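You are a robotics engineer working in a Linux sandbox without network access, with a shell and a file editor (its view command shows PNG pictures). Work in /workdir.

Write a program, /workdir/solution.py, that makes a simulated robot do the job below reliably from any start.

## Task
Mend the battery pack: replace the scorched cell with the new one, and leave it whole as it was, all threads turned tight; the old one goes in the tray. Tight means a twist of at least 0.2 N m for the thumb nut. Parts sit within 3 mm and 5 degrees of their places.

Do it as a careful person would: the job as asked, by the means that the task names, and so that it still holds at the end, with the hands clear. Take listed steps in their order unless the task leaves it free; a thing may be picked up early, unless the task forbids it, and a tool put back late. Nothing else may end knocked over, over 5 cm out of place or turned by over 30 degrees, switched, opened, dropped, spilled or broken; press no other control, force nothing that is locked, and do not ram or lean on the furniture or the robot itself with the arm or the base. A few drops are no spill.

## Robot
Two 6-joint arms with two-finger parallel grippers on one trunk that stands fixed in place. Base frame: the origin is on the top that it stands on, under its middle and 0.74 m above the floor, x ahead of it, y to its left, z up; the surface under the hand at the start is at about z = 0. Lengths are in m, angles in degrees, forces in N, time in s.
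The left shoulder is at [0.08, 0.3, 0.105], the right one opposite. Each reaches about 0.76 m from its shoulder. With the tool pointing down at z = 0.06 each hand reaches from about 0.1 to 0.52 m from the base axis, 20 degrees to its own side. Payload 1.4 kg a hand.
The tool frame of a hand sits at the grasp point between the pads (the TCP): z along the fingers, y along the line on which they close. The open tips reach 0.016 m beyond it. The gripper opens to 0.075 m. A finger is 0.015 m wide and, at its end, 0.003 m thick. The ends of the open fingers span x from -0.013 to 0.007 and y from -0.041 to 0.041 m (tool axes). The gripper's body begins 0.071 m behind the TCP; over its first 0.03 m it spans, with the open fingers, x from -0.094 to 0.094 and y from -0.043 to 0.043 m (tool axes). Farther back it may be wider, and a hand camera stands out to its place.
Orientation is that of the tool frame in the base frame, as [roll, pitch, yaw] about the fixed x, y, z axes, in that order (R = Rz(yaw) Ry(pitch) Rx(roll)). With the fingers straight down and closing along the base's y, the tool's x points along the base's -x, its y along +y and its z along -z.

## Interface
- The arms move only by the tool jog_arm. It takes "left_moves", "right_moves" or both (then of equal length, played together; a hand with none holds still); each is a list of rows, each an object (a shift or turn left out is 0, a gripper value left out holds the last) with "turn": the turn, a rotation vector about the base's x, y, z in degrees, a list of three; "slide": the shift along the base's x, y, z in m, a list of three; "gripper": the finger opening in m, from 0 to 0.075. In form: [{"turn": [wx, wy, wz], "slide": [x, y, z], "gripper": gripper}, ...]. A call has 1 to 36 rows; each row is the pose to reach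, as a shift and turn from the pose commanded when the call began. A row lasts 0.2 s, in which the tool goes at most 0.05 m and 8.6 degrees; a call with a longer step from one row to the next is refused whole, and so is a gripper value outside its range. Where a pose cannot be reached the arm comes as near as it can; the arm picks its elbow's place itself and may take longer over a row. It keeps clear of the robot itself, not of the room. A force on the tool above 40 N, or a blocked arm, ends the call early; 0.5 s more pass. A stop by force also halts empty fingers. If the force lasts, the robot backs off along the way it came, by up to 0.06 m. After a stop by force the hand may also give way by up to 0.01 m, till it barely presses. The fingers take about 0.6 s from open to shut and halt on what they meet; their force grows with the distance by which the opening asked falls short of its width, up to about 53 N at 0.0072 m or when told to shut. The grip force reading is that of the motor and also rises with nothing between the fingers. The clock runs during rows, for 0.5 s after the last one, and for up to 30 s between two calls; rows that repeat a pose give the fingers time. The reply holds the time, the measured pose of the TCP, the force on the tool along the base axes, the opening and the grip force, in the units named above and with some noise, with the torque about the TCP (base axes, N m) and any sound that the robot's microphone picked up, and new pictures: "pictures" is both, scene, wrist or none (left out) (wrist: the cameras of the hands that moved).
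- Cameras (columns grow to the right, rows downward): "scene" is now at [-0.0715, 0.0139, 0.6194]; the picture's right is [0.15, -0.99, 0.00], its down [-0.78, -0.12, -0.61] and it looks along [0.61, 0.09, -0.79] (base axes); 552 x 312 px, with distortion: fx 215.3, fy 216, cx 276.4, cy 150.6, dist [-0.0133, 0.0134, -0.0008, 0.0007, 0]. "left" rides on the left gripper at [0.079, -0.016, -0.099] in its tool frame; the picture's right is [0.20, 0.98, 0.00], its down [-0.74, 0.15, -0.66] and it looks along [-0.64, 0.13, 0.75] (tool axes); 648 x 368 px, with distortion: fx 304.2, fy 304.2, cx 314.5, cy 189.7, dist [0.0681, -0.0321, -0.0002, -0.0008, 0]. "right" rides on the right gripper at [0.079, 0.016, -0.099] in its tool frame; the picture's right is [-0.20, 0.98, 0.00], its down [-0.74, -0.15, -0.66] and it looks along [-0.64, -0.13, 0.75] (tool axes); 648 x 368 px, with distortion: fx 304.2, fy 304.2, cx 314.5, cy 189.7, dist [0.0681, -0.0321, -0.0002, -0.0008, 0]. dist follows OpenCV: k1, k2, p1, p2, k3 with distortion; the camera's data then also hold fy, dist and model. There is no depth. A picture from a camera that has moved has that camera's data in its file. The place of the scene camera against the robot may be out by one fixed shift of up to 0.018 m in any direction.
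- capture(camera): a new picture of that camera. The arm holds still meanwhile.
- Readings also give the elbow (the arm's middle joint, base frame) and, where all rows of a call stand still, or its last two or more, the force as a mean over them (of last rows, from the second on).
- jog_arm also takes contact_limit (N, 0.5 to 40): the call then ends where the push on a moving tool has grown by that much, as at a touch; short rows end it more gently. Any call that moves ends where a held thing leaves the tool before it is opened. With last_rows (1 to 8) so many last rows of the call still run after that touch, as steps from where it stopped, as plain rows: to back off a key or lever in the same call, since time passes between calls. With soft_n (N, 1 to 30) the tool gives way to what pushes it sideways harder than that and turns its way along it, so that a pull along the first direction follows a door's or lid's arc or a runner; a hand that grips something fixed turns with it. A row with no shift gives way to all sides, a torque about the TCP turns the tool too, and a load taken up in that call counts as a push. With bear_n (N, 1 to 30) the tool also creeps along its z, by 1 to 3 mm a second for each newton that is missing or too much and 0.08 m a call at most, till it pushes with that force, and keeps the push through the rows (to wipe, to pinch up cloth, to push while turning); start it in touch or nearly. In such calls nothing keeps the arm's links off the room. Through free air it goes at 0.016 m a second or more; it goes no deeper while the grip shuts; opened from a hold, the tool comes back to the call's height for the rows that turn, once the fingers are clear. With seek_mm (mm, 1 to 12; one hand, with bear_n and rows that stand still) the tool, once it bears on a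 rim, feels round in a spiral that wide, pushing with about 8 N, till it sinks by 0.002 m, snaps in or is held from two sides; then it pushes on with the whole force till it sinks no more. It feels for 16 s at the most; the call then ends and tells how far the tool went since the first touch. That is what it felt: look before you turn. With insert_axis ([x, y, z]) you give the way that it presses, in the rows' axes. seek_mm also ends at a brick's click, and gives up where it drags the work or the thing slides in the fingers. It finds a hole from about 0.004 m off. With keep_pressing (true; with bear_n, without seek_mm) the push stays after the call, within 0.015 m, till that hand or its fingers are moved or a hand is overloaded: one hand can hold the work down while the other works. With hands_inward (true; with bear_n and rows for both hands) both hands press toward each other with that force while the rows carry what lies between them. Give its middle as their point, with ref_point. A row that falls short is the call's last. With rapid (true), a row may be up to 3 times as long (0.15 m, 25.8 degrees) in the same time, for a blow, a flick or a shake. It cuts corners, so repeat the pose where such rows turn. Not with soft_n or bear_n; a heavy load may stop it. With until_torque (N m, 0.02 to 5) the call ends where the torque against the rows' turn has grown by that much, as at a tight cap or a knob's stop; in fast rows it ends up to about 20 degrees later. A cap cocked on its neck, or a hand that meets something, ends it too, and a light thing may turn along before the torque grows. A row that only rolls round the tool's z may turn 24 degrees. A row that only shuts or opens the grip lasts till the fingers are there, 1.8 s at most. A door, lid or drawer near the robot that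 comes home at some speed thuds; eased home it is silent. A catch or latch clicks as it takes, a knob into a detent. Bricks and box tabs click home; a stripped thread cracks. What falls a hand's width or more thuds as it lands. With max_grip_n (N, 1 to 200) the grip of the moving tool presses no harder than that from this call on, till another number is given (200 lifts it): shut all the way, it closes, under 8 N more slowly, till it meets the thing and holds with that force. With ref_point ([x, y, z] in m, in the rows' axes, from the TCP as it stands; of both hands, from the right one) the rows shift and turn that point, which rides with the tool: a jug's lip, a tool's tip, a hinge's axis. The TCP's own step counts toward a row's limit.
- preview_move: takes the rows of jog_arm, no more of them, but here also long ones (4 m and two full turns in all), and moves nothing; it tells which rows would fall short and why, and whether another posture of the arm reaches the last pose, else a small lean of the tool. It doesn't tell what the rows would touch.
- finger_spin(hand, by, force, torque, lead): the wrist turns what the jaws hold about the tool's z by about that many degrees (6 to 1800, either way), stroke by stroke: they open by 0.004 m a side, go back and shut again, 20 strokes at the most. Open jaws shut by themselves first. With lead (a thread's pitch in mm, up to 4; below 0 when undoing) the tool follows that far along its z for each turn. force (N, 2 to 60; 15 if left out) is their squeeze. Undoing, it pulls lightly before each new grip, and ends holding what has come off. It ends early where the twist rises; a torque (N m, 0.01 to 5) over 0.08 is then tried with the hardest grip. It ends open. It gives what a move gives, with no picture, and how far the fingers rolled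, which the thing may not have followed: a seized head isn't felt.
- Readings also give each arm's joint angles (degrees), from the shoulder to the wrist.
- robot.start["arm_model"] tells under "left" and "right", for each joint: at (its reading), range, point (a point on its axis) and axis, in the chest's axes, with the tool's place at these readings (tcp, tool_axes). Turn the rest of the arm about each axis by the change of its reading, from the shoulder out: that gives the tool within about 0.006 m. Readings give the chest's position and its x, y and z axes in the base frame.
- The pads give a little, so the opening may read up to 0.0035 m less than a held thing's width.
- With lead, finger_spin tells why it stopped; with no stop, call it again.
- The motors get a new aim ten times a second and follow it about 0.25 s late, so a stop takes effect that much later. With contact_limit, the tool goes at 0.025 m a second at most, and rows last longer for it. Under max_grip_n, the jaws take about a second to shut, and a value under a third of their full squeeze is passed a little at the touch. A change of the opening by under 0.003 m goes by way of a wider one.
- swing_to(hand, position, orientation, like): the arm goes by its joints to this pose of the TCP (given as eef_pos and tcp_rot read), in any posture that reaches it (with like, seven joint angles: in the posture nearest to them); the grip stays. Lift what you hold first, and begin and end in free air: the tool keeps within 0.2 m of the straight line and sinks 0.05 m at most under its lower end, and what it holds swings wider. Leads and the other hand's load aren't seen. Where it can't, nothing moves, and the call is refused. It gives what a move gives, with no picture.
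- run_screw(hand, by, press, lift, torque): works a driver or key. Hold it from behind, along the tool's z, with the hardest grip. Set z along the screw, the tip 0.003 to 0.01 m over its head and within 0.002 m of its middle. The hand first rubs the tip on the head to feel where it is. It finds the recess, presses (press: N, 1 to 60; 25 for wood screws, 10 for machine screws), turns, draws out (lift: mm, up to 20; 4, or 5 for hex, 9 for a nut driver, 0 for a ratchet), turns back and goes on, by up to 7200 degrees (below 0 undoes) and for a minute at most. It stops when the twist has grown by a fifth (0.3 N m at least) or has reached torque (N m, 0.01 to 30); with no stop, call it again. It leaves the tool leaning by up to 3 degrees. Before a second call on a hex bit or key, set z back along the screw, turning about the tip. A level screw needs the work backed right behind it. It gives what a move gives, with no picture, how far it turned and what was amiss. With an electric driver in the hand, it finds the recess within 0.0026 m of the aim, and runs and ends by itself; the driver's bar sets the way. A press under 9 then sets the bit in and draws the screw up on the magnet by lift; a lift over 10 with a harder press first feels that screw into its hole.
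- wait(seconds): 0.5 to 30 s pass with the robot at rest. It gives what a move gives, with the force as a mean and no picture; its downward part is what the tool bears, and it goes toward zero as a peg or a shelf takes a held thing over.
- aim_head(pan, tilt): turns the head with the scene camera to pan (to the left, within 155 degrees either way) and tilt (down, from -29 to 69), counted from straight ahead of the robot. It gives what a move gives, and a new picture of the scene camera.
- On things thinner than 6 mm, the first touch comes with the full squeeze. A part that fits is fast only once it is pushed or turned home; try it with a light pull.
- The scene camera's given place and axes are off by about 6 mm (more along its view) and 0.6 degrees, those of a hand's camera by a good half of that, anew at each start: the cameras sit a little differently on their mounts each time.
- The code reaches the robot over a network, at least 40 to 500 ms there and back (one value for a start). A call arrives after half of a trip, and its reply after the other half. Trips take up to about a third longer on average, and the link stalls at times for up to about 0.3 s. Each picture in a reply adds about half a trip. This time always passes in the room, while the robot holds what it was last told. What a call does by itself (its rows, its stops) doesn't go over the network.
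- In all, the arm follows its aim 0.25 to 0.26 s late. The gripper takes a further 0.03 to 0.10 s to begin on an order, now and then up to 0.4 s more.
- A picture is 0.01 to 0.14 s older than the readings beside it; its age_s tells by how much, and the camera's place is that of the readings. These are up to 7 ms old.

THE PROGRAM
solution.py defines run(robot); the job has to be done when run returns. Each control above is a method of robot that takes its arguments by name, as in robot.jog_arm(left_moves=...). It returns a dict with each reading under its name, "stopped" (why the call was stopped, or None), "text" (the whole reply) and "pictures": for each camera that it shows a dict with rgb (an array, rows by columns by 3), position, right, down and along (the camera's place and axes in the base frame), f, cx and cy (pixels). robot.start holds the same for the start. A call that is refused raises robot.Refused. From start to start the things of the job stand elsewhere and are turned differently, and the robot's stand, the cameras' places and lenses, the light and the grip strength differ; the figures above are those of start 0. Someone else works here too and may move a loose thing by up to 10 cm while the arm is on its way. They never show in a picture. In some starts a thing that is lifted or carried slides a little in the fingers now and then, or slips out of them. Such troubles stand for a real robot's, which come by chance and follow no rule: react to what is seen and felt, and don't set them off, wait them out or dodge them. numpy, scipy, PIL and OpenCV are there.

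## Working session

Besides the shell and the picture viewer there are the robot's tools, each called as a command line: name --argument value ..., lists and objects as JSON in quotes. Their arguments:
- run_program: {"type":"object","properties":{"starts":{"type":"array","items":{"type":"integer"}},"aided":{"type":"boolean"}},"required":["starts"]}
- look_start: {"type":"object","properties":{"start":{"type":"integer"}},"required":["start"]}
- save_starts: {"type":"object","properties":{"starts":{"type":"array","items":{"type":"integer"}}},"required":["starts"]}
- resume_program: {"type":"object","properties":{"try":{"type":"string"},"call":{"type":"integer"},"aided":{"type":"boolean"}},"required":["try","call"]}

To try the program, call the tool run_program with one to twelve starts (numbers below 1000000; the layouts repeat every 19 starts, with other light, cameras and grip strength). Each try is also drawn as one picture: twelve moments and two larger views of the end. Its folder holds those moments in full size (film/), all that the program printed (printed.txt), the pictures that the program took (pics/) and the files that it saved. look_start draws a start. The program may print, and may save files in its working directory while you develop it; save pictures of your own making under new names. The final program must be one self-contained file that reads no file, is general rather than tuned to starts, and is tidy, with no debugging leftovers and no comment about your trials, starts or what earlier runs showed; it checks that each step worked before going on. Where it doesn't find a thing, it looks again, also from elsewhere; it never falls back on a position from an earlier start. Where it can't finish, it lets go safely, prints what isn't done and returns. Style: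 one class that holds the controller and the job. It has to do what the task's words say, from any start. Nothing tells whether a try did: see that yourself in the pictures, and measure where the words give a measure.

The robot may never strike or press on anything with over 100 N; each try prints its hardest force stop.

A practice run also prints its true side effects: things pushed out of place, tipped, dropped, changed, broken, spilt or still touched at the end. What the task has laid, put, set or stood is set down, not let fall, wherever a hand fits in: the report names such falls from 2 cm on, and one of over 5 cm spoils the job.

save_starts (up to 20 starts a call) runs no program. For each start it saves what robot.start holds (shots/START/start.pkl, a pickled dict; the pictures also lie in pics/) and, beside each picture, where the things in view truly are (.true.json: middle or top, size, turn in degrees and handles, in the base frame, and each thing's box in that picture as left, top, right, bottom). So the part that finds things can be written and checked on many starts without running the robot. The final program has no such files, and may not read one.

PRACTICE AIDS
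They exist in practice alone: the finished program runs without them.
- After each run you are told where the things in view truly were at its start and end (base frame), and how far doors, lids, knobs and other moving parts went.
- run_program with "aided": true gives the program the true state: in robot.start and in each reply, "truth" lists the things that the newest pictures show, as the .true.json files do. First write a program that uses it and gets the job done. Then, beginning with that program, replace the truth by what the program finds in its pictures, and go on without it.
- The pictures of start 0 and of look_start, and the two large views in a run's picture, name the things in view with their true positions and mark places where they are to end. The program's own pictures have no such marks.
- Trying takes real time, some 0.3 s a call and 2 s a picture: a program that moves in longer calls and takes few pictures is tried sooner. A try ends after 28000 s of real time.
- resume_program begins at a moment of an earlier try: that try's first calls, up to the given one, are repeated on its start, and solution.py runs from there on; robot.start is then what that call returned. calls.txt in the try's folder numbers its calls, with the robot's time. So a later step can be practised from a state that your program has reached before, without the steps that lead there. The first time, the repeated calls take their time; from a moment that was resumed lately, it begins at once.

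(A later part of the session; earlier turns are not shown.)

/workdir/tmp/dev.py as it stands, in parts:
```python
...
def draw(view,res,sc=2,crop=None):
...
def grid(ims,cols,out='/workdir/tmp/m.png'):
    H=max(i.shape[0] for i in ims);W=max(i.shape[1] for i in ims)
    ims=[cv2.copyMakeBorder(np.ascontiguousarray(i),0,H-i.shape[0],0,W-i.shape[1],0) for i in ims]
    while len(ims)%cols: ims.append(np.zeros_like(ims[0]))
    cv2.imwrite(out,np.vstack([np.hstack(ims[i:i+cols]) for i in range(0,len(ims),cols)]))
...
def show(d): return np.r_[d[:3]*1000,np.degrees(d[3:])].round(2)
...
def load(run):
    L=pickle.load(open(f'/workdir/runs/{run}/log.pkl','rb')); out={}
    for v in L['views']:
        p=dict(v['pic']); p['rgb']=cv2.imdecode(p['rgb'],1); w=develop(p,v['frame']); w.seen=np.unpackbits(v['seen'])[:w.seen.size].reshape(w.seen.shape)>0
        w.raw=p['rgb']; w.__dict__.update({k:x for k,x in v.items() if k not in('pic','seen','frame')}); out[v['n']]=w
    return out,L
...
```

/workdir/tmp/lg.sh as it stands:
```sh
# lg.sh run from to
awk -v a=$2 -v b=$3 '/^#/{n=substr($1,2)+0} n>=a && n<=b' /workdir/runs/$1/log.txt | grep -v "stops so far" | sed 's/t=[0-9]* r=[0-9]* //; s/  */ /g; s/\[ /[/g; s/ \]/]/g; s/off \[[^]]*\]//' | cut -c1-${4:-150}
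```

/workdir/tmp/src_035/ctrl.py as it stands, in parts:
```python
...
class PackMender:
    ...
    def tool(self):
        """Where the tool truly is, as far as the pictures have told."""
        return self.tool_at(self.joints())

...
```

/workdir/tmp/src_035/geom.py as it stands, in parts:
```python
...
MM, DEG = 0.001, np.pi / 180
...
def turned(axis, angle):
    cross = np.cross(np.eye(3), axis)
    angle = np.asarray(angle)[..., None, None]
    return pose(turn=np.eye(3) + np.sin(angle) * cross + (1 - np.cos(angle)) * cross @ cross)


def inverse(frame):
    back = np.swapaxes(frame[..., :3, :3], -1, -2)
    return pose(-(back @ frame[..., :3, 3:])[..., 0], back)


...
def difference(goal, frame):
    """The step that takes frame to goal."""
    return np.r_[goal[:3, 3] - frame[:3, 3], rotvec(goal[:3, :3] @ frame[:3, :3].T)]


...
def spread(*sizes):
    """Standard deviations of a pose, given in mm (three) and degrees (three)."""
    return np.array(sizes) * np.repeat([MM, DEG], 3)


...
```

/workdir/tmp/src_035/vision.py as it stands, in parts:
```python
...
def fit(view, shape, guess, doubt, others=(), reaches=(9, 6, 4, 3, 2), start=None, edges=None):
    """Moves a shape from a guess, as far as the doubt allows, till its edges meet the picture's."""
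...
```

```bash
cd /workdir; cat tmp/dev.py | head -60; cat tmp/vw.py; python3 tmp/vw.py runs/035_start39 209 211 236 240 269 271
```

```text
import pickle,sys,time
for f in ('geom','kin','model','shapes','vision'): exec(open(f'/workdir/src/{f}.py').read())
def camframe(p): return pose(p['position'],Rotation.from_matrix(np.c_[p['right'],p['down'],p['along']]).as_matrix())
def toolframe(r,h): return pose(r[h+'_eef_pos'],Rotation.from_euler('xyz',r[h+'_tcp_rot'],degrees=True).as_matrix())
def draw(view,res,sc=2,crop=None):
    im=(np.clip(view.rgb*0.6,0,1)**0.8*255).astype(np.uint8)[:,:,::-1].copy(); im[~view.seen]=(im[~view.seen]*0.7+[50,0,0]).astype(np.uint8)
    im=cv2.resize(im,None,fx=sc,fy=sc,interpolation=cv2.INTER_CUBIC)
    for r in res:
        if not hasattr(r,'edges'): continue
        px=project(view,apply(r.frame,r.edges.points))
        for p,s,m in zip(px,r.sure,r.miss):
            c=(0,255,255) if s>0.15 and abs(m)<1 else (255,0,255)
            cv2.circle(im,(int(((p[0]+.5)*sc-.5)*8),int(((p[1]+.5)*sc-.5)*8)),6,c,-1,cv2.LINE_AA,3)
    return im[::-1,::-1]
def grid(ims,cols,out='/workdir/tmp/m.png'):
    H=max(i.shape[0] for i in ims);W=max(i.shape[1] for i in ims)
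    ims=[cv2.copyMakeBorder(np.ascontiguousarray(i),0,H-i.shape[0],0,W-i.shape[1],0) for i in ims]
    while len(ims)%cols: ims.append(np.zeros_like(ims[0]))
    cv2.imwrite(out,np.vstack([np.hstack(ims[i:i+cols]) for i in range(0,len(ims),cols)]))
np.set_printoptions(precision=2,suppress=True,linewidth=170)
def show(d): return np.r_[d[:3]*1000,np.degrees(d[3:])].round(2)
def bundle(views,frames,build,par,free,iters=4,reaches=(4,3,2,2),others=None):
    """build(par)->shape (or list per view); refine par[free] and the frames"""
    par=dict(par); frames=list(frames)
    for it in range(iters):
        n=len(free); H=np.eye(n)/2.0**2; g=np.zeros(n); fits=[]
        for k,v in enumerate(views):
            sh=np.array(build(par,k)); f=fit(v,sh,frames[k],spread(10,10,10,5,5,5),reaches=(reaches[it],)*2,others=others[k] if others else ()); frames[k]=f.frame; fits.append(f)
            if f.count<30: continue
            e=f.edges; S=sh[e.solids]
            c=np.c_[S[:,:2],S[:,4]]; h=np.c_[S[:,2:4],S[:,5]-S[:,4]]; u=(e.points-c)/h
            now=project(v,apply(f.frame,e.points)); miss=((f.goal-now)*f.across).sum(1)
            Jp=[]
            for name in free:
                q=dict(par); q[name]+=0.01; S=np.array(build(q,k))[e.solids]
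                pts=np.c_[S[:,:2],S[:,4]]+u*np.c_[S[:,2:4],S[:,5]-S[:,4]]
                Jp.append(((project(v,apply(f.frame,pts))-now)*f.across).sum(1)/0.01)
            Jp=np.array(Jp).T
            Jf=np.stack([((project(v,apply(nudged(f.frame,1e-5*d),e.points))-now)*f.across).sum(1)/1e-5 for d in np.eye(6)],1)
            w=f.sure*(1-(miss/(reaches[it]+0.3)).clip(-1,1)**2)**2
            A=Jf.T@(w[:,None]*Jf)+np.eye(6)*1e2; B=Jf.T@(w[:,None]*Jp)
            H+=Jp.T@(w[:,None]*Jp)-B.T@np.linalg.solve(A,B); g+=Jp.T@(w*miss)-B.T@np.linalg.solve(A,Jf.T@(w*miss))
        d=np.linalg.solve(H,g)
        for name,x in zip(free,d): par[name]+=x
        print('it',it,'support',np.round([f.support for f in fits],2))
    sd=np.sqrt(np.diag(np.linalg.inv(H)))
    print(', '.join(f'{n}={par[n]:.2f}({s:.2f})' for n,s in zip(free,sd)))
    return par,fits
def load(run):
    L=pickle.load(open(f'/workdir/runs/{run}/log.pkl','rb')); out={}
    for v in L['views']:
        p=dict(v['pic']); p['rgb']=cv2.imdecode(p['rgb'],1); w=develop(p,v['frame']); w.seen=np.unpackbits(v['seen'])[:w.seen.size].reshape(w.seen.shape)>0
        w.raw=p['rgb']; w.__dict__.update({k:x for k,x in v.items() if k not in('pic','seen','frame')}); out[v['n']]=w
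    return out,L
def plain(v,sc=1): 
    im=draw(v,[],sc).copy(); cv2.putText(im,str(v.n),(5,20),0,0.7,(255,255,0),2); return im
def crop(v,point,half=40,sc=6,res=()):
    c=np.rint(project(v,np.array([point]))[0]).astype(int); im=draw(v,res,sc)[::-1,::-1]
    im=cv2.copyMakeBorder(np.ascontiguousarray(im),*[half*sc]*4,0); c=c.clip(0,[647,367])
    o=np.ascontiguousarray(im[c[1]*sc:(c[1]+2*half)*sc,c[0]*sc:(c[0]+2*half)*sc][::-1,::-1])
exec(open('/workdir/tmp/dev.py').read())
V,L=load(sys.argv[1]); ims=[]
for n in map(int,sys.argv[2:]):
    n=min(V,key=lambda k:abs(k-n)); v=V[n]; shape=np.vstack(list(v.fitted.values()))
    e=borders(v,shape,v.pack,[]); r=Record(edges=e,frame=v.pack,sure=np.zeros(len(e.points)),miss=np.zeros(len(e.points)))
    im=draw(v,[r],1).copy(); cv2.putText(im,str(n),(5,20),0,0.7,(255,255,0),2); ims.append(im)
grid(ims,3 if len(ims)>4 else 2)Traceback (most recent call last):
  File "/workdir/tmp/vw.py", line 2, in <module>
    V,L=load(sys.argv[1]); ims=[]
        ~~~~^^^^^^^^^^^^^
  File "<string>", line 50, in load
FileNotFoundError: [Errno 2] No such file or directory: '/workdir/runs/runs/035_start39/log.pkl'
```

```bash
cd /workdir; cat src/vision.py
```

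```text
# ---------------------------------------------------------------- fitting shapes to pictures

def develop(picture, frame):
    """A picture freed of distortion and colour cast, with its camera's frame."""
    lens = np.array([[picture["f"], 0, picture["cx"]],
                     [0, picture.get("fy", picture["f"]), picture["cy"]], [0, 0, 1]])
    height, width = picture["rgb"].shape[:2]
    maps = cv2.initUndistortRectifyMap(lens, np.asarray(picture.get("dist", np.zeros(5)), float),
                                       None, lens, (width, height), cv2.CV_32FC1)
    rgb = cv2.remap(picture["rgb"].astype(np.float32), *maps, cv2.INTER_CUBIC).clip(0) + 8
    seen = (maps[0] > 1) & (maps[0] < width - 2) & (maps[1] > 1) & (maps[1] < height - 2)
    pixels = rgb[::4, ::4][seen[::4, ::4]]
    light = pixels.mean(1)
    pixels = pixels[(light > np.percentile(light, 35)) & (np.ptp(pixels, axis=1) < 0.4 * light)]
    rgb /= np.median(pixels, axis=0)
    return Record(rgb=rgb, tone=tones(cv2.GaussianBlur(rgb, (0, 0), 0.7)), lens=lens, seen=seen,
                  frame=frame)


def tones(rgb):
    return np.log(np.stack([rgb.mean(-1), rgb[..., 0] / rgb[..., 1], rgb[..., 2] / rgb[..., 1]], -1))


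def likeness(tone, paint):
    off = (tone - PAINT[paint]) / LEEWAY[paint]
    off[..., 0] *= np.where(off[..., 0] < 0, 0.7, 1)
    return np.exp(-0.5 * (off ** 2).sum(-1))


def project(view, points):
    local = apply(inverse(view.frame), points)
    depth = np.maximum(local[..., 2:], 0.005)
    return local[..., :2] / depth * np.diag(view.lens)[:2] + view.lens[:2, 2]


def rays(view, pixels):
    plane = (np.asarray(pixels) - view.lens[:2, 2]) / np.diag(view.lens)[:2]
    return np.concatenate([plane, np.ones_like(plane[..., :1])], -1) @ view.frame[:3, :3].T


def on_level(view, pixels, height):
    way = rays(view, pixels)
    return view.frame[:3, 3] + way * (height - view.frame[2, 3]) / np.minimum(way[..., 2:], -1e-3)


def sample(image, pixels):
    grid = pixels.reshape(-1, 2).T[::-1]
    layers = image.reshape(*image.shape[:2], -1)
    values = [ndimage.map_coordinates(layers[..., k], grid, np.float32, order=1)
              for k in range(layers.shape[2])]
    return np.stack(values, -1).reshape(*pixels.shape[:-1], *image.shape[2:])


def visible(view, pixels):
    index = np.rint(pixels).astype(int)
    inside = index.clip(0, np.array(view.seen.shape[::-1]) - 1)
    return view.seen[inside[..., 1], inside[..., 0]] & (index == inside).all(-1)


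def cast(view, bodies, pixels):
    """Depth, paint and body number of what the pixels would show of (shape, frame) bodies."""
    depth = np.full(len(pixels), 9.0)
    paint, owner = np.full(len(pixels), TABLE), np.full(len(pixels), -1)
    for number, (shape, frame) in enumerate(bodies):
        eye = apply(inverse(frame), view.frame[:3, 3])
        way = (rays(view, pixels) @ frame[:3, :3])[:, None] + 1e-12
        start = eye[:2] - shape[:, :2]
        sides = (np.stack([-shape[:, 2:4], shape[:, 2:4]]) - start)[:, None] / way[..., :2]
        enter, leave = sides.min(0).max(-1), sides.max(0).min(-1)
        square = (way[..., :2] ** 2).sum(-1)
        middle = -(way[..., :2] * start).sum(-1) / square
        chord = middle ** 2 - ((start ** 2).sum(-1) - shape[:, 2] ** 2) / square
        half = np.where(chord > 0, np.sqrt(np.abs(chord)), -1)
        enter = np.where(shape[:, 7] > 0, middle - half, enter)
        leave = np.where(shape[:, 7] > 0, middle + half, leave)
        levels = (shape[:, 4:6].T - eye[2])[:, None] / way[..., 2]
        enter, leave = np.maximum(enter, levels.min(0)), np.minimum(leave, levels.max(0))
        enter = np.where((enter < leave) & (enter > 0), enter, 9.0)
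        nearer = enter.min(1) < depth
        depth[nearer] = enter.min(1)[nearer]
        paint[nearer] = shape[enter.argmin(1), 6][nearer]
        owner[nearer] = number
    return depth, paint, owner


def outline(shape, eye, step):
    """Points on the edges of a shape, their directions and their solids, in the shape's frame."""
    points, ways, solids = [], [], []
    for number, (x, y, a, b, foot, top, _, is_round) in enumerate(shape):
        lines = []
        if is_round:
            angle = np.linspace(0, 2 * np.pi, max(10, int(2 * np.pi * a / step)), endpoint=False)
            ring = np.stack([np.cos(angle), np.sin(angle), 0 * angle], -1)
            for level in (foot, top):
                points.append(ring * a + [x, y, level])
                ways.append(np.cross(Z, ring))
            offset = eye[:2] - [x, y]
            half = np.arccos(min(1, a / max(np.hypot(*offset), 1e-6)))
            corners = [(x + a * np.cos(t), y + a * np.sin(t))
                       for t in np.arctan2(offset[1], offset[0]) + np.array([-half, half])]
        else:
            corners = [(x - a, y - b), (x + a, y - b), (x + a, y + b), (x - a, y + b)]
            lines = [((*corners[k - 1], level), (*corners[k], level))
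                     for k in range(4) for level in ((top,) if top - foot < MM else (foot, top))]
        for begin, end in np.array(lines + [((*c, foot), (*c, top)) for c in corners]):
            length = np.linalg.norm(end - begin)
            margin = min(2 * MM, length / 4)
            along = np.linspace(margin, length - margin, int(length / step))
            points.append(begin + along[:, None] * (end - begin) / length)
            ways.append(np.tile((end - begin) / length, (len(along), 1)))
        solids += [number] * (sum(map(len, points)) - len(solids))
    return np.vstack(points), np.vstack(ways), np.array(solids)


def normals(view, points, ways):
    pixels = project(view, points)
    along = project(view, points + ways * 1e-4) - pixels
    along /= np.linalg.norm(along, axis=1, keepdims=True) + 1e-12
    return pixels, along[:, ::-1] * [1, -1]


def borders(view, shape, frame, others):
    """The visible borders between two paints: points, directions and the paints at both sides."""
    eye = apply(inverse(frame), view.frame[:3, 3])
    step = 3.5 * np.linalg.norm(eye - [0, 0, shape[:, 5].max()]) / view.lens[0, 0]
    points, ways, solids = outline(shape, eye, step)
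    pixels, across = normals(view, apply(frame, points), ways @ frame[:3, :3].T)
    keep = visible(view, pixels + 3 * across) & visible(view, pixels - 3 * across)
    points, ways, solids, pixels, across = (a[keep] for a in (points, ways, solids, pixels, across))
    probes = pixels + np.array([-2.5, -0.3, 0.3, 2.5])[:, None, None] * across
    depth, paint, owner = (a.reshape(4, -1) for a in
                           cast(view, [(shape, frame)] + list(others), probes.reshape(-1, 2)))
    own = apply(inverse(view.frame) @ frame, points)[:, 2]
    touch = (np.abs(depth - own) < 0.025 * own) & (paint == shape[solids, 6]) & (owner == 0)
    keep = ((touch[1] | touch[2]) & (depth[1:3].min(0) > 0.975 * own) & (paint[1] != paint[2])
            & (paint[0] == paint[1]) & (paint[2] == paint[3]))
    return Record(points=points[keep], ways=ways[keep], paints=paint[1:3, keep], solids=solids[keep])


def match(view, pixels, across, paints, reach):
    """Per border point: how far off the likeliest edge lies, in pixels, and how sure that is."""
    offsets = np.arange(-reach - 3, reach + 4.0)
    line = pixels[:, None] + offsets[:, None] * across[:, None]
    along = (across[:, ::-1] * [1, -1])[:, None]
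    profile = sum(sample(view.rgb, line + k * along) for k in (-1, 0, 1)) / 3 + 1e-3
    tone = tones(profile)
    colour = np.exp(np.stack([PAINT[:, 1], 0 * PAINT[:, 1], PAINT[:, 2]], -1))
    colour *= (np.exp(PAINT[:, 0]) / colour.mean(1))[:, None]
    change = colour[paints[1]] - colour[paints[0]]
    change[np.isin(paints, (TABLE, METAL, MIRROR)).all(0)] = 1
    change /= np.linalg.norm(change, axis=1, keepdims=True)
    rise, lighter = profile[:, 4:-2] - profile[:, 2:-4], change.mean(1, keepdims=True)
    shading = rise.sum(-1) * lighter
    telling = np.abs(np.diff(PAINT[paints, 0], axis=0)).T > 0.65
    slope = (rise * (change - lighter)[:, None]).sum(-1) + np.where(telling, shading, np.abs(shading))
    peak = np.zeros(slope.shape, bool)
    peak[:, 1:-1] = (slope[:, 1:-1] >= slope[:, :-2]) & (slope[:, 1:-1] > slope[:, 2:])
    strength = (np.maximum(slope, 0) / (0.3 + 0.7 * profile[:, 3:-3].mean(-1).clip(0, 1))) ** 2
    sides = (likeness(tone[:, 1:-5], paints[0][:, None]) + 0.05) \
        * (likeness(tone[:, 5:-1], paints[1][:, None]) + 0.05)
    clear = visible(view, line[:, 1:-5]) & visible(view, line[:, 5:-1])
    score = peak * clear * strength / (strength + 0.12 ** 2) * sides ** 0.5
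    best = (score * np.exp(-0.7 * (offsets[3:-3] / reach) ** 2)).argmax(1).clip(1, 2 * reach - 1)
    row = np.arange(len(best))
    before, at, after = (slope[row, best + k] for k in (-1, 0, 1))
    fine = (0.5 * (before - after) / np.minimum(before - 2 * at + after, -1e-6)).clip(-0.5, 0.5)
    return best - reach + fine, score[row, best]


def fit(view, shape, guess, doubt, others=(), reaches=(9, 6, 4, 3, 2), start=None, edges=None):
    """Moves a shape from a guess, as far as the doubt allows, till its edges meet the picture's."""
    frame = guess if start is None else start
    belief = np.diag(doubt ** -2.0) if doubt.ndim == 1 else np.linalg.inv(doubt)
    result = Record(frame=frame, support=0.0, count=0, certainty=np.zeros((6, 6)))
    for reach in reaches:
        found = edges or borders(view, shape, frame, others)
        if len(found.points) < 8:
            break
        pixels, across = normals(view, apply(frame, found.points), found.ways @ frame[:3, :3].T)
        offset, sure = match(view, pixels, across, found.paints, reach)
        goal = pixels + offset[:, None] * across
        for tolerance in (1.5, 1.0, 0.7, 0.6):
            now = project(view, apply(frame, found.points))
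            miss = ((goal - now) * across).sum(1)
            slopes = np.stack([((project(view, apply(nudged(frame, 1e-5 * e), found.points)) - now)
                                * across).sum(1) / 1e-5 for e in np.eye(6)], 1)
            weight = sure * (1 - (miss / (tolerance * reach + 0.3)).clip(-1, 1) ** 2) ** 2 \
                / (0.4 * reach + 0.4) ** 2
            certainty = slopes.T @ (weight[:, None] * slopes)
            frame = nudged(frame, np.linalg.solve(
                certainty + belief, slopes.T @ (weight * miss) + belief @ difference(guess, frame)))
        good = (sure > 0.15) & (np.abs(miss) < 1)
        result = Record(frame=frame, support=good.mean(), count=good.sum(), certainty=certainty,
                        edges=found, goal=goal, across=across, sure=sure, miss=miss)
    return result


def best_of(fits, enough):
    """The first of these fits that has enough support, or else the one that has most."""
    best = None
    for found in fits:
        best = found if best is None or found.support > best.support else best
        if best.support > enough:
            break
    return best


def best_fit(view, shape, guess, doubt, others):
    """The best of fits begun along the line of sight, where shadows and reflections mislead."""
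    away = (guess[:3, 3] - view.frame[:3, 3]) * [1, 1, 0]
    return best_of((fit(view, shape, shifted(*step * away) @ guess, doubt, others, reaches=(7, 5, 3, 2))
                    for step in np.array([0, 6, 12, -6, 18]) * MM / np.linalg.norm(away)), 0.85)


def grain(view):
    """Per pixel: how much lighter it is than its surroundings, and the edge in it as a doubled direction."""
    light = view.tone[..., 0]
    steep = sum(ndimage.gaussian_filter(light, 1.0, order) * unit for order, unit in (((0, 1), 1), ((1, 0), 1j)))
    edge = steep ** 2 / (np.abs(steep) ** 2 + 0.015 ** 2)
    spot = (light - cv2.GaussianBlur(light, (0, 0), 12)).clip(-0.4, 0) * 2.5
    return cv2.GaussianBlur(np.dstack([spot, edge.real, edge.imag]), (0, 0), 0.8)


def template(view, shape, frame, others):
    """Points on a shape and round it, evenly shared among the paints, with the look they should have."""
    corners = project(view, apply(frame, skin(shape))).clip(-200, 850)
    step = max(1, np.ptp(corners, axis=0).prod() ** 0.5 / 40)
    low, high = corners.min(0) - 3 * step, corners.max(0) + 3 * step
    pixels = np.stack(np.meshgrid(*(np.arange(a, b, step) for a, b in zip(low, high))), -1)
    depth, paint, owner = (a.reshape(pixels.shape[:2])
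                           for a in cast(view, [(shape, frame), *others], pixels.reshape(-1, 2)))
    depth = np.where(owner < 0, ndimage.minimum_filter(np.where(owner == 0, depth, 9), 7), depth)
    points = view.frame[:3, 3] + rays(view, pixels) * depth[..., None]
    groups = [np.random.default_rng(0).permutation(points[(paint == p) & (owner <= 0) & (depth < 9)])[:60]
              for p in range(len(PAINT))]
    if shape[0, 6] != METAL:
        return np.vstack(groups), np.repeat(PAINT * HUES, list(map(len, groups)), axis=0)
    rims = borders(view, shape, frame, others)
    edge = (normals(view, apply(frame, rims.points), rims.ways @ frame[:3, :3].T)[1] @ [1, 1j]) ** 2
    plain = np.vstack([groups[TABLE][:30], groups[MIRROR][:30]])
    return (np.vstack([plain, groups[BLACK], apply(frame, rims.points)]),
            np.vstack([0 * plain, 0 * groups[BLACK] - X, np.stack([0 * edge.real, edge.real, edge.imag], -1)]))


def search(view, shape, guess, span, turns=(0,), others=()):
    """The place on the level near a guess where the shape matches best, and that match, up to 1."""
    best, place = 0.0, guess
    size = np.linalg.norm(guess[:3, 3] - view.frame[:3, 3]) / view.lens[0, 0]
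    image = grain(view) if shape[0, 6] == METAL else view.tone * HUES
    image = np.pad(np.dstack([image, np.ones(view.seen.shape)]) * view.seen[..., None],
                   ((1, 1), (1, 1), (0, 0))).astype(np.float32)
    for turn in turns:
        frame = nudged(guess, np.r_[0, 0, 0, Z * turn])
        points, wanted = template(view, shape, frame, others)
        if len(points) < 20:
            continue
        wanted[:, 0] -= wanted[:, 0].mean()
        centre = np.zeros(3)
        coarse = max(3 * size, span / 16)
        for reach, step in ((span, coarse), (0.7 * coarse, coarse / 3)):
            axis = np.arange(-np.ceil(reach / step), np.ceil(reach / step) + 1) * step
            shifts = centre + np.stack(combine(axis, axis, [0]), -1)
            at = (project(view, points + shifts[:, None]) + 1.5).clip(0, np.array(image.shape[1::-1]) - 1)
            values = image[at[..., 1].astype(int), at[..., 0].astype(int)]
            got, seen = values[..., :-1], values[..., -1]
            got[..., 0] -= seen * (got[..., 0].sum(1) / (seen.sum(1) + 1e-6))[:, None]
            score = 2 * (got * wanted).sum((1, 2)) / ((got ** 2).sum((1, 2))
                                                      + (0.4 + 0.6 * seen) @ (wanted ** 2).sum(1) + 1e-6)
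            centre = shifts[score.argmax()]
        if score.max() > best:
            best, place = score.max(), nudged(frame, np.r_[centre, 0, 0, 0])
    return place, best


def scan(view, shape, paint, rests):
    """The best match in the whole picture, in each way of resting, tried at blobs of a paint or holes in metal."""
    height = rests[0][2, 3] + shape[shape[:, 6] == paint][0, 4:6].mean() * rests[0][2, 2]
    ground = on_level(view, np.dstack(np.indices(view.seen.shape)[::-1]), height)
    near = view.seen & (ground[..., 0] > 0) & (np.hypot(ground[..., 0], ground[..., 1]) < 0.8)
    if paint == METAL:
        around = ndimage.grey_closing(view.tone, (13, 13, 1))
        blobs, blur, count = (around - view.tone)[..., 0] * likeness(around, METAL), 2.5, 12
    else:
        size = np.linalg.norm(np.median(ground[near], axis=0) - view.frame[:3, 3]) / view.lens[0, 0]
        blobs, blur, count = likeness(view.tone, paint), max(1.5, 0.7 * bounds(shape)[0, 3] / size), 5
    blobs = cv2.GaussianBlur(near * blobs, (0, 0), blur)
    peaks = np.argwhere((blobs == ndimage.maximum_filter(blobs, 15)) & (blobs > 1.5 / count * blobs.max()))
    found = [(shifted(0.3) @ rests[0], 0.0)]
    for row, column in sorted(peaks, key=lambda peak: -blobs[tuple(peak)])[:count]:
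        for rest in rests:
            turns = [0] if shape[:, 7].all() and abs(rest[2, 2]) > 0.9 else np.arange(0, 360, 15) * DEG
            guess = shifted(*ground[row, column, :2]) @ rest
            found.append(search(view, shape, guess, 0.02 + 0.6 * bounds(shape)[0, 2], turns))
    place, score = max(found, key=lambda match: match[1])
    return search(view, shape, place, 0.012, np.arange(-9, 10, 3) * DEG) if score else found[0]


def hide(view, points, margin=1, grey=False):
    """Masks out the part of a picture that these points enclose, or only what is grey in it."""
    hull = cv2.convexHull(np.rint(project(view, points).clip(-5000, 5000)).astype(np.int32))
    hidden = cv2.fillConvexPoly(np.zeros(view.seen.shape, np.uint8), hull, 1)
    hidden = cv2.dilate(hidden, np.ones((2 * margin + 1,) * 2)) > 0
    view.seen = view.seen & ~(hidden & (np.abs(view.tone[..., 1:]).sum(-1) < (0.2 if grey else 9)))


def cover(view, shape, frame):
    hide(view, apply(frame, outline(shape, Z, 0.008)[0]))


def camera_frame(picture):
    axes = np.stack([picture["right"], picture["down"], picture["along"]], 1)
    return pose(picture["position"], Rotation.from_matrix(axes).as_matrix())
```

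```bash
cd /workdir; python3 tmp/vw.py 035_start39 209 211 236 240 269 271
```

```text
(no output)
```

View /workdir/tmp/m.png

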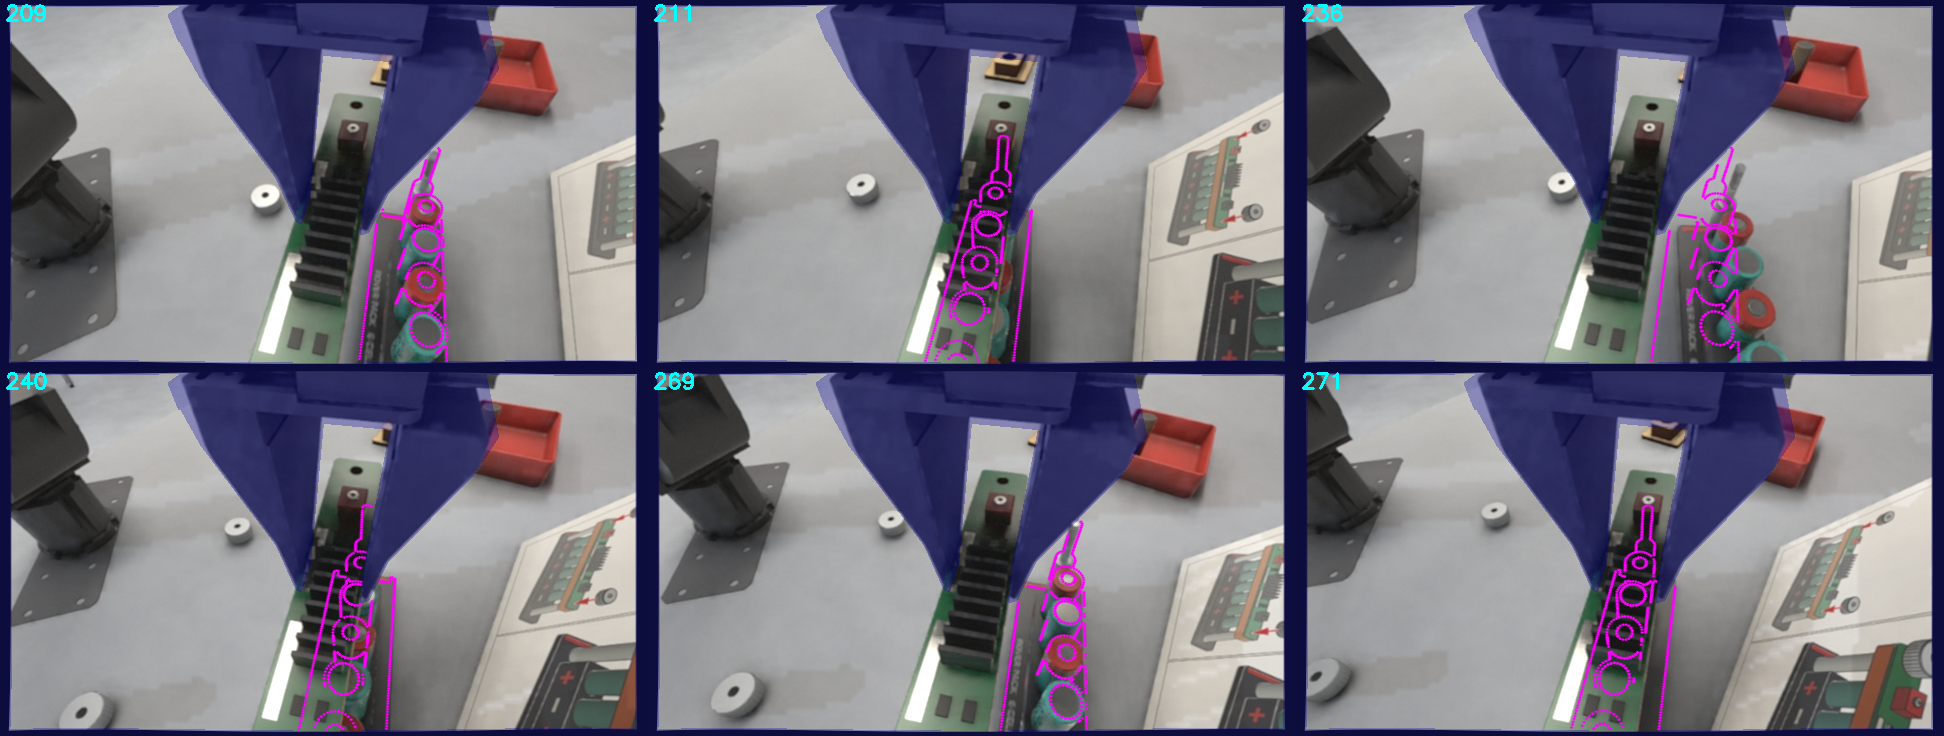

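```bash
cd /workdir; cat > tmp/t1.py <<'E'
exec(open('/workdir/tmp/dev.py').read())
V,L=load('035_start39'); ims=[]
for n in (209,211,224,236,238,240,254,267,269,271):
    v=V[n]; tool=v.frame@inverse(v.mount); axes=np.kron(np.eye(2),tool[:3,:3])
    doubt=axes@np.diag(spread(3,0.4,3,0.5,3,0.5)**2)@axes.T
    out=[]
    for tilt in (0,-4,4):
        g=tool@v.held.frame
        f=fit(v,v.held.shape,g,doubt,[],start=g@turned(Y,tilt*DEG))
        out.append('%.2f %s'%(f.support,show(difference(inverse(tool)@f.frame,v.held.frame))[[0,2,4]]))
        if tilt==0 and n in(209,236,269,224): ims.append(draw(v,[f],2)[:,300:1000])
    g=tool@v.held.frame
    print(n,'lid axis z-slope deg %.1f'%np.degrees(g[2,0]),'z %.1f'%(g[2,3]*1000),' | '.join(out))
grid(ims,4)
E
python3 tmp/t1.py; grep -h "in hand lid" runs/035_start*/log.txt | awk '{print $7}' | sort | uniq -c | tr '\n' ' '
```

```text
209 lid axis z-slope deg -0.2 z 101.0 0.58 [ 0.39  1.12 -3.77] | 0.50 [-2.34  0.58 -2.06] | 0.58 [ 0.39  1.12 -3.77]
211 lid axis z-slope deg -0.2 z 99.2 0.60 [ 0.53  0.84 -3.63] | 0.51 [-2.3   0.48 -2.03] | 0.60 [ 0.53  0.84 -3.63]
224 lid axis z-slope deg 0.2 z 19.1 0.62 [-0.22  2.8  -5.38] | 0.55 [-2.46  2.15 -3.77] | 0.62 [-0.22  2.8  -5.38]
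236 lid axis z-slope deg -0.0 z 101.4 0.59 [-0.15  0.05 -1.94] | 0.59 [-0.15  0.05 -1.94] | 0.59 [-0.15  0.05 -1.94]
238 lid axis z-slope deg -0.2 z 100.6 0.57 [-1.08  2.38 -5.68] | 0.50 [-3.52  1.91 -4.16] | 0.57 [-1.09  2.41 -5.69]
240 lid axis z-slope deg -0.2 z 100.3 0.58 [-1.07  2.33 -5.65] | 0.51 [-3.52  1.96 -4.21] | 0.57 [-1.04  2.29 -5.64]
254 lid axis z-slope deg 0.1 z 21.5 0.66 [-0.78  2.37 -4.38] | 0.52 [-3.54  2.07 -2.79] | 0.64 [-0.78  2.35 -4.37]
267 lid axis z-slope deg -0.1 z 100.4 0.58 [-0.3  -0.33  0.07] | 0.58 [-0.31 -0.31  0.06] | 0.58 [-0.31 -0.32  0.06]
269 lid axis z-slope deg 0.1 z 103.6 0.61 [-0.32 -0.3   0.05] | 0.62 [-0.31 -0.3   0.05] | 0.61 [-0.32 -0.29  0.04]
271 lid axis z-slope deg -0.2 z 99.7 0.60 [ 0.09 -0.16  0.08] | 0.60 [ 0.1  -0.16  0.08] | 0.60 [ 0.09 -0.16  0.08]
      1 0.54       2 0.56       2 0.57       3 0.58       2 0.59       2 0.60       1 0.61       2 0.62       2 0.66       2 0.68       1 0.69       1 0.70       3 0.72       2 0.73       1 0.74       1 0.76       1 0.82       1 0.83       1 0.85       1 0.86       2 0.87       3 0.89       3 0.90       1 0.91       1 0.92 
```

View /workdir/tmp/m.png

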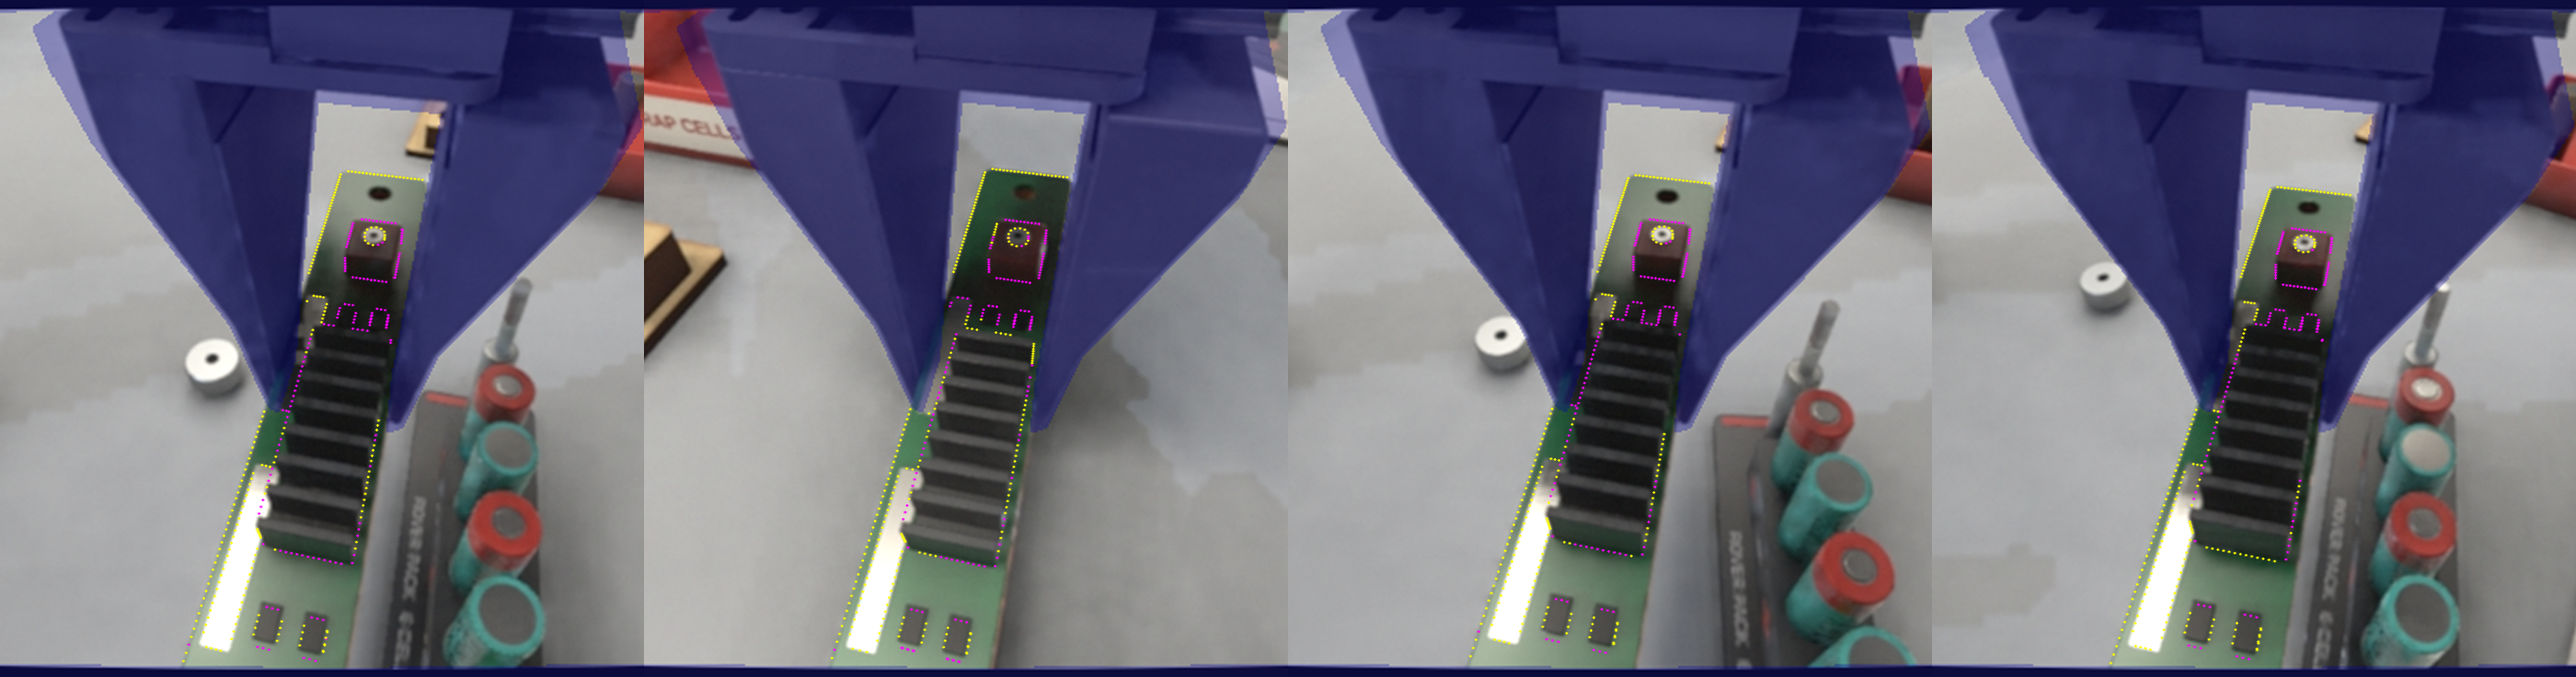

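```bash
cd /workdir; echo "--- 41 lid"; bash tmp/lg.sh 035_start41 186 275 140 | grep -v "^#[0-9]* move" ; echo; for k in "nut" "old" "new"; do echo $k; grep -h "in hand $k" runs/035_start*/log.txt | sed 's/.*in hand [a-z]* [a-z0-9]* //' | awk '{print substr($1,1,3)}' | sort | uniq -c | tr '\n' ' '; echo; done
```

```text
--- 41 lid
#186 refine lid 0.85 366 [0.3 0.5 1.8 -0.4 0.5 -0.1]
#189 grip 0.000 tool [437.4 -395.7 18.9] F [-2.5, 0.2, -0.3] [-0.02, 0.0, -0.03] gap 0.0269 32.6
#190 travel to [290. -315. 118.] [-9. 2. 105. 77. 0. 29.] room 9 miss [-0.6 1.6 0.6 0.6 -0.7 -0.4]
#191 in hand lid 0.87 328 [0.5 0.2 -0.9 0.4 0.6 0.2] [18.5 0.2 15.]
#191 pack 0.90 461 [-3.9 -2. -2.3 -1.3 1.2 -0.2]  at [307.7 -268.8] -42.6
#193 in hand lid 0.89 341 [0. -0. -0. 0.2 0. 0.] [18.6 0.2 15.]
#193 pack poor 0.60 47 [-0. 0.1 0. 0. -0. 0.5]
#193 pack 0.60 47 [-0. 0.1 0. 0. -0. 0.5]  at [306.9 -269.9] -42.3
#197 touch [320.4 -282.5 100.6] miss [-0.1 -1.1 -9.4 -0.6 0.4 0.1] F [2.2, -0.7, 5.5]
#201 touch [320.4 -282.8 100.6] miss [-0.6 -0.1 -9.4 -0.4 0.5 0.2] F [2.9, -0.1, 7.9]
#205 touch [319.6 -282.8 100.6] miss [-0.9 -0. -9.5 -0.2 1. -0.1] F [2.0, -0.8, 6.2]
#209 touch [319.4 -282.5 100.6] miss [-1.6 0. -9.6 0.1 1.1 0.] F [0.2, 0.3, 4.2]
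#212 touch [319.4 -282.5 100.6] miss [-3.3 -0.5 -9.3 -0.2 0.8 -0.] F [1.0, -1.4, 5.7]
#214 touch [319.4 -282.5 100.6] miss [-3.1 -0.3 -9.4 -0.4 0.7 -0.] F [0.2, 0.3, 5.0]
#218 touch [319.4 -282.5 100.6] miss [-0.6 -0.1 -9.3 -0.5 0.6 0.2] F [2.0, -0.1, 6.6]
#222 touch [319.6 -283.8 100.6] miss [-0.5 0.2 -9.2 0.1 1. 0.] F [0.6, 0.2, 5.3]
#226 touch [318.9 -283. 100.6] miss [-2.5 0.6 -9.3 -0.3 0.8 0.1] F [5.7, -0.5, 6.7]
#230 touch [318.9 -283. 100.6] miss [-1.3 0. -9. -0. 1. -0.1] F [2.2, -1.8, 4.4]
#234 touch [318.6 -282.8 100.6] miss [-1.6 -1.6 -9.1 -0.6 0.9 -0.] F [2.5, -0.6, 6.6]
#238 touch [318.6 -282.8 100.6] miss [-0.4 -0.8 -9.3 -0.3 0.8 -0.] F [-0.9, -1.1, 3.6]
#242 touch [318.6 -283.3 100.6] miss [-0. -0.2 -9.2 -0.1 0.5 -0.2] F [0.9, -0.5, 6.3]
#246 touch [321.6 -280.8 100.6] miss [-0.9 -0.4 -9.2 -0.2 0.7 -0.] F [4.0, -1.3, 7.0]
#250 touch [319.1 -280.5 100.6] miss [-0.8 -0.6 -9.1 -0.3 1. -0.2] F [3.3, -1.4, 6.5]
#254 touch [318.9 -284.5 100.6] miss [-0.9 -0.4 -9.3 -0.2 1. -0.1] F [-0.3, 0.5, 4.4]
Trying again: the lid doesn't go in
#257 travel to [437. -394. 35.] [-11. 39. 73. 70. 1. -35.] room 26 miss [0.9 1. 1.1 0.2 -0.3 0.2]
#258 in hand lid 0.72 274 [-0.1 0. -0. -0.2 0.4 0.] [18.5 0.2 14.9]
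#259 touch [437.3 -394. 11.2] miss [0.4 0.4 -7.3 0.5 -0.1 0.1] F [6.7, -1.1, 4.3]
#260 touch [436.9 -394.3 17.9] miss [-0.3 -0.5 -0.6 0. -0. -0.1] F [0.6, -0.5, 0.3]
#261 grip 0.041 tool [437. -393.2 19.2] F [-4.7, 0.7, -2.0] [0.01, 0.01, -0.02] gap 0.0405 0.0
#263 travel to [439. -393. 65.] [-10. 39. 68. 77. 1. -35.] room 19 miss [1.8 -1.1 0. -0.3 -0.2 -0.3]
#264 sight lid True 0.94 308 [-0.8 -1.2 1.9 -0.5 0.4 0.1] at [419.2 -401.2 1.9]
#266 refine lid 0.87 366 [0.5 0.7 1.2 -0.3 0.5 -0.1]
#269 grip 0.000 tool [439.2 -394.4 20.8] F [-0.9, -0.2, -0.4] [-0.01, 0.0, -0.02] gap 0.0266 32.9
#270 travel to [291. -317. 121.] [-9. 2. 104. 76. 0. 28.] room 11 miss [-0.8 1.6 2.5 0.4 -0.2 -0.3]
#271 in hand lid 0.90 334 [0.4 0.3 -0.7 0.2 0.4 0.4] [20.5 0.3 17.4]
#271 pack 0.87 483 [-2.4 0.4 -2.4 -1.2 1.1 0.]  at [307.8 -269.2] -42.4
#273 in hand lid 0.90 334 [0.1 0.1 -0.3 0. 0.1 0.1] [20.7 0.4 17.1]
#273 pack 0.71 55 [-0.6 -0.3 -0. -0. 0. 0.3]  at [307. -269.3] -42.2

nut
      4 0.7      35 0.8      29 0.9       1 1.0 
old
      1 0.2       3 0.3       2 0.5       1 0.6       1 0.7       4 0.8 
new
      1 0.4       3 0.5       1 0.6       1 0.7      17 0.8      21 0.9       1 1.0 
```

```bash
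cd /workdir; echo "--- 44"; bash tmp/lg.sh 035_start44 9 30 150; echo "--- 44 nut"; bash tmp/lg.sh 035_start44 203 222 140; echo "--- 46 nut";  bash tmp/lg.sh 035_start46 262 282 140
```

```text
--- 44
#9 pack 0.92 416 [0.1 1.9 1.3 0.5 -0.2 0.]  at [424.6 -156.8] -39.1
#9 MARK bring_pack_near
#10 travel to [425. -157. 118.] [16. 32. 64. 83. 0. 56.] room 9 miss [0.1 1.1 -2.4 0.6 0.5 -0.1]
#11 pack 0.83 432 [-0.9 4.2 1.3 1.9 -0.7 0.3]  at [423.4 -159.] -39.4
#12 move [423.4 -159. 78.5] miss [-0.2 -0.6 2. 0.5 -0.4 -0.1] F [1.6, 1.2, 1.0]
#13 move [423.4 -159. 78.5] miss [-0.8 -0.4 2. -0.1 -0.1 0.1] F [4.3, 1.4, 0.1]
#14 grip 0.000 tool [424. -158.2 76.5] F [3.2, 0.2, 0.0] [0.04, 0.11, -0.02] gap 0.0263 49.7
#15 move [424. -158.2 90.5] miss [1.8 1.6 7.5 0.6 -0.6 -0.] F [-1.2, -1.1, -6.0]
#16 move [424. -158.2 85.5] miss [-1.2 1.2 0.5 0.4 0. -0.] F [-2.5, 0.1, -6.6]
#17 move [365.3 -176.2 85.5] miss [1.1 0.9 1.5 0.5 -0.5 0.] F [3.7, 1.1, -5.0]
#18 touch [365.3 -176.2 69.5] miss [2.4 1.3 -6.6 -0. 0.2 0.1] F [2.3, -1.1, -1.5]
#19 grip 0.038 tool [363.1 -175.3 76.7] F [1.0, 0.6, -1.0] [-0.08, 0.02, 0.0] gap 0.0382 0.1
#20 move [363.1 -175.3 111.7] miss [-2.4 -3.1 -10.5 -1.4 1.6 0.] F [0.0, -0.2, 0.0]
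#21 pack 0.79 451 [1.1 1. 1.9 1.1 -1. -0.2]  at [358.1 -180.3] -54.3
#21 MARK stand_up new cell
Trying again: a place is out of the arm's reach
#22 grip 0.048 tool [364.6 -170.3 124.2] F [1.1, 0.6, -0.6] [-0.04, -0.03, 0.02] gap 0.0483 0.1
#23 move [364.6 -170.3 164.2] miss [1.1 0.3 -2.2 -0.1 0.3 -0.1] F [-2.4, -0.7, -1.8]
#24 travel to [228. -304. 118.] [-57. -2. 135. 83. 41. 41.] room 38 miss [1.5 -2.4 0. -0.3 -0.5 -0.1]
#25 sight new cell True 0.70 37 [-1.7 -1.2 0.3 0. 0. 0.] at [230.6 -293.1 32.8]
#26 move [226.1 -304.7 56.] miss [-0.1 -1.3 0.4 -0.1 -0.2 -0.] F [-0.6, 2.1, -1.2]
#27 refine new cell 0.66 38 [1.3 -1.4 0.1 -0. 0. 0.]
#28 move [227.5 -306.1 46.1] miss [-0.5 0.9 0. -0.1 0.2 -0.] F [0.4, 1.2, 0.0]
#29 move [227.5 -306.1 46.1] miss [0.5 -0.3 0.3 -0.3 -0.1 0.3] F [-0.4, 1.5, -0.8]
#30 grip 0.000 tool [227.7 -306.4 46.] F [-0.1, 1.8, -0.9] [0.0, 0.03, 0.02] gap 0.0171 34.9
--- 44 nut
#203 move [219.6 -219.4 31.7] miss [0.5 0.6 0.1 0.3 -0. -0.2] F [-0.8, 0.1, -0.4]
#204 refine nut 0 0.72 105 [-0.6 2.2 -2.3 -0.3 -0. 0.]
#205 move [219. -217.1 19.4] miss [-0.2 -0.6 0.9 -0.1 -0. -0.2] F [-0.3, -1.5, -1.1]
#206 move [219. -217.1 19.4] miss [-0.1 -0.2 0.4 -0.1 -0. 0.1] F [1.5, 1.2, -0.2]
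#207 grip 0.000 tool [219.4 -217.1 19.2] F [0.1, 0.2, -0.2] [-0.02, -0.04, -0.01] gap 0.0239 38.9
#208 travel to [311. -113. 130.] [43. 13. 88. 77. 1. -49.] room 13 miss [0.9 -0.3 0. -0.2 0.2 -0.1]
#209 in hand nut 0 0.91 99 [0.2 -0.5 -0.7 -0.2 0.5 0.] [0.1 -0.5 22.6]
#209 pack 0.91 343 [-1.1 -0.3 0.9 0.2 0.2 -0.1]  at [366.8 -173.] -47.3
#210 move [310.6 -112.9 120.1] miss [-0.3 -0.7 0.3 0.2 -0.1 0.] F [0.6, 1.6, 0.2]
#211 move [310.6 -112.9 120.1] miss [0.8 0.9 1.1 0. 0. 0.1] F [-1.9, -1.6, -2.3]
#212 move [310.6 -112.9 120.1] miss [-0.8 -0.7 -1.8 -0.3 0.4 0.1] F [-0.8, -0.9, -0.4]
#213 touch [310.6 -112.9 108.1] miss [0. 0.1 -3.9 0.1 -0.1 0.] F [-0.6, 0.6, 2.6]
#214 touch [310.6 -113. 98.4] miss [0. 0. -12.8 -0.4 0.5 0.1] F [0.2, 2.1, 8.8]
#216 touch [310.6 -113. 98.4] miss [-0.2 0.3 -12.7 -0.8 0.8 0.1] F [-1.0, 0.0, 7.7]
#218 touch [310.6 -113. 98.4] miss [-0.2 -0.4 -13. -0.6 0.6 0.1] F [-0.8, -0.5, 6.5]
#220 move [310.6 -113. 124.1] miss [0.1 -0.6 0.8 -0.4 -0.6 -0.2] F [1.3, 0.6, -0.6]
Trying again: the nut 0 doesn't go home
#221 move [310.5 -112.4 138.3] miss [-0.4 0. -1.7 0.1 0.3 0.1] F [-1.1, -2.1, -1.3]
#222 travel to [260. -240. 43.] [5. -9. 131. 57. 1. 66.] room 25 miss [1.4 -0.3 1. -0.3 -0.4 -0.2]
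--- 46 nut
#262 move [100.7 121.1 32.7] miss [0.8 -1.9 2.1 -0.3 -0.1 0.2] F [-0.7, 1.0, -2.1]
#263 refine nut 1 0.77 112 [0.6 -0.4 -0.7 0.2 0.2 -0.]
#264 move [101.4 120.6 22.] miss [-1.9 1.4 -1.2 0.1 0.1 -0.1] F [-0.7, 0.7, -1.3]
#265 move [101.4 120.6 22.] miss [-0.6 0.3 0.5 0.1 0.2 0.1] F [0.2, 0.0, -1.4]
#266 grip 0.000 tool [102.1 120.3 21.5] F [1.0, -1.9, -0.5] [0.0, -0.01, 0.01] gap 0.0236 39.1
#268 travel to [184. -44. 130.] [-77. 19. 81. 81. -0. 92.] room 13 miss [1.4 0.5 -0.4 -0.3 -0.1 0.3]
#269 in hand nut 1 0.94 103 [2.3 0.1 -1.8 -0.2 1. 0.] [3. 0.1 21.2]
#269 pack 0.81 241 [4.9 -2.8 5.4 -2. -2.1 0.3]  at [238.3 17.8] -132.0
#270 move [180.9 -43.4 118.8] miss [0.1 1.8 3.4 -0.5 -0.5 -0.1] F [0.5, -3.8, 0.8]
#271 move [180.9 -43.4 118.8] miss [-0.8 -0.5 -1.6 0.3 0.1 -0.] F [0.4, -3.0, 0.4]
#272 move [180.9 -43.4 118.8] miss [-0.2 -0.4 -1.6 0.3 0.2 -0.] F [0.3, -0.4, -0.2]
#273 touch [180.9 -43.4 106.8] miss [-1.6 1.3 -3.9 0.6 0.7 -0.] F [1.0, -0.2, 2.5]
#274 touch [182.5 -44.7 97.1] miss [-5.2 4.5 -12.9 2.2 1.9 0.1] F [-0.5, -1.4, 4.3]
#276 touch [182.5 -44.7 97.1] miss [-6.3 7.1 -12.4 2.9 2.3 0.3] F [-2.1, 5.0, 2.3]
#278 touch [182.5 -44.7 97.1] miss [-9. 8.9 -11.6 3.2 2.7 0.3] F [-1.1, 4.1, -0.2]
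#280 move [182.5 -44.7 122.8] miss [-1.8 -1.1 -0.3 -0. 0.4 0.4] F [0.0, 1.5, -1.6]
Trying again: the nut 1 doesn't go home
#281 move [184.3 -43.6 138.1] miss [-0.4 0.4 -1.2 0.3 0.1 0.] F [-1.0, 3.5, -1.6]
#282 travel to [138. 98. 41.] [-78. -6. 130. 57. -1. 58.] room 30 miss [2.5 -0.7 0.9 -0.4 -0.3 -0.3]
```

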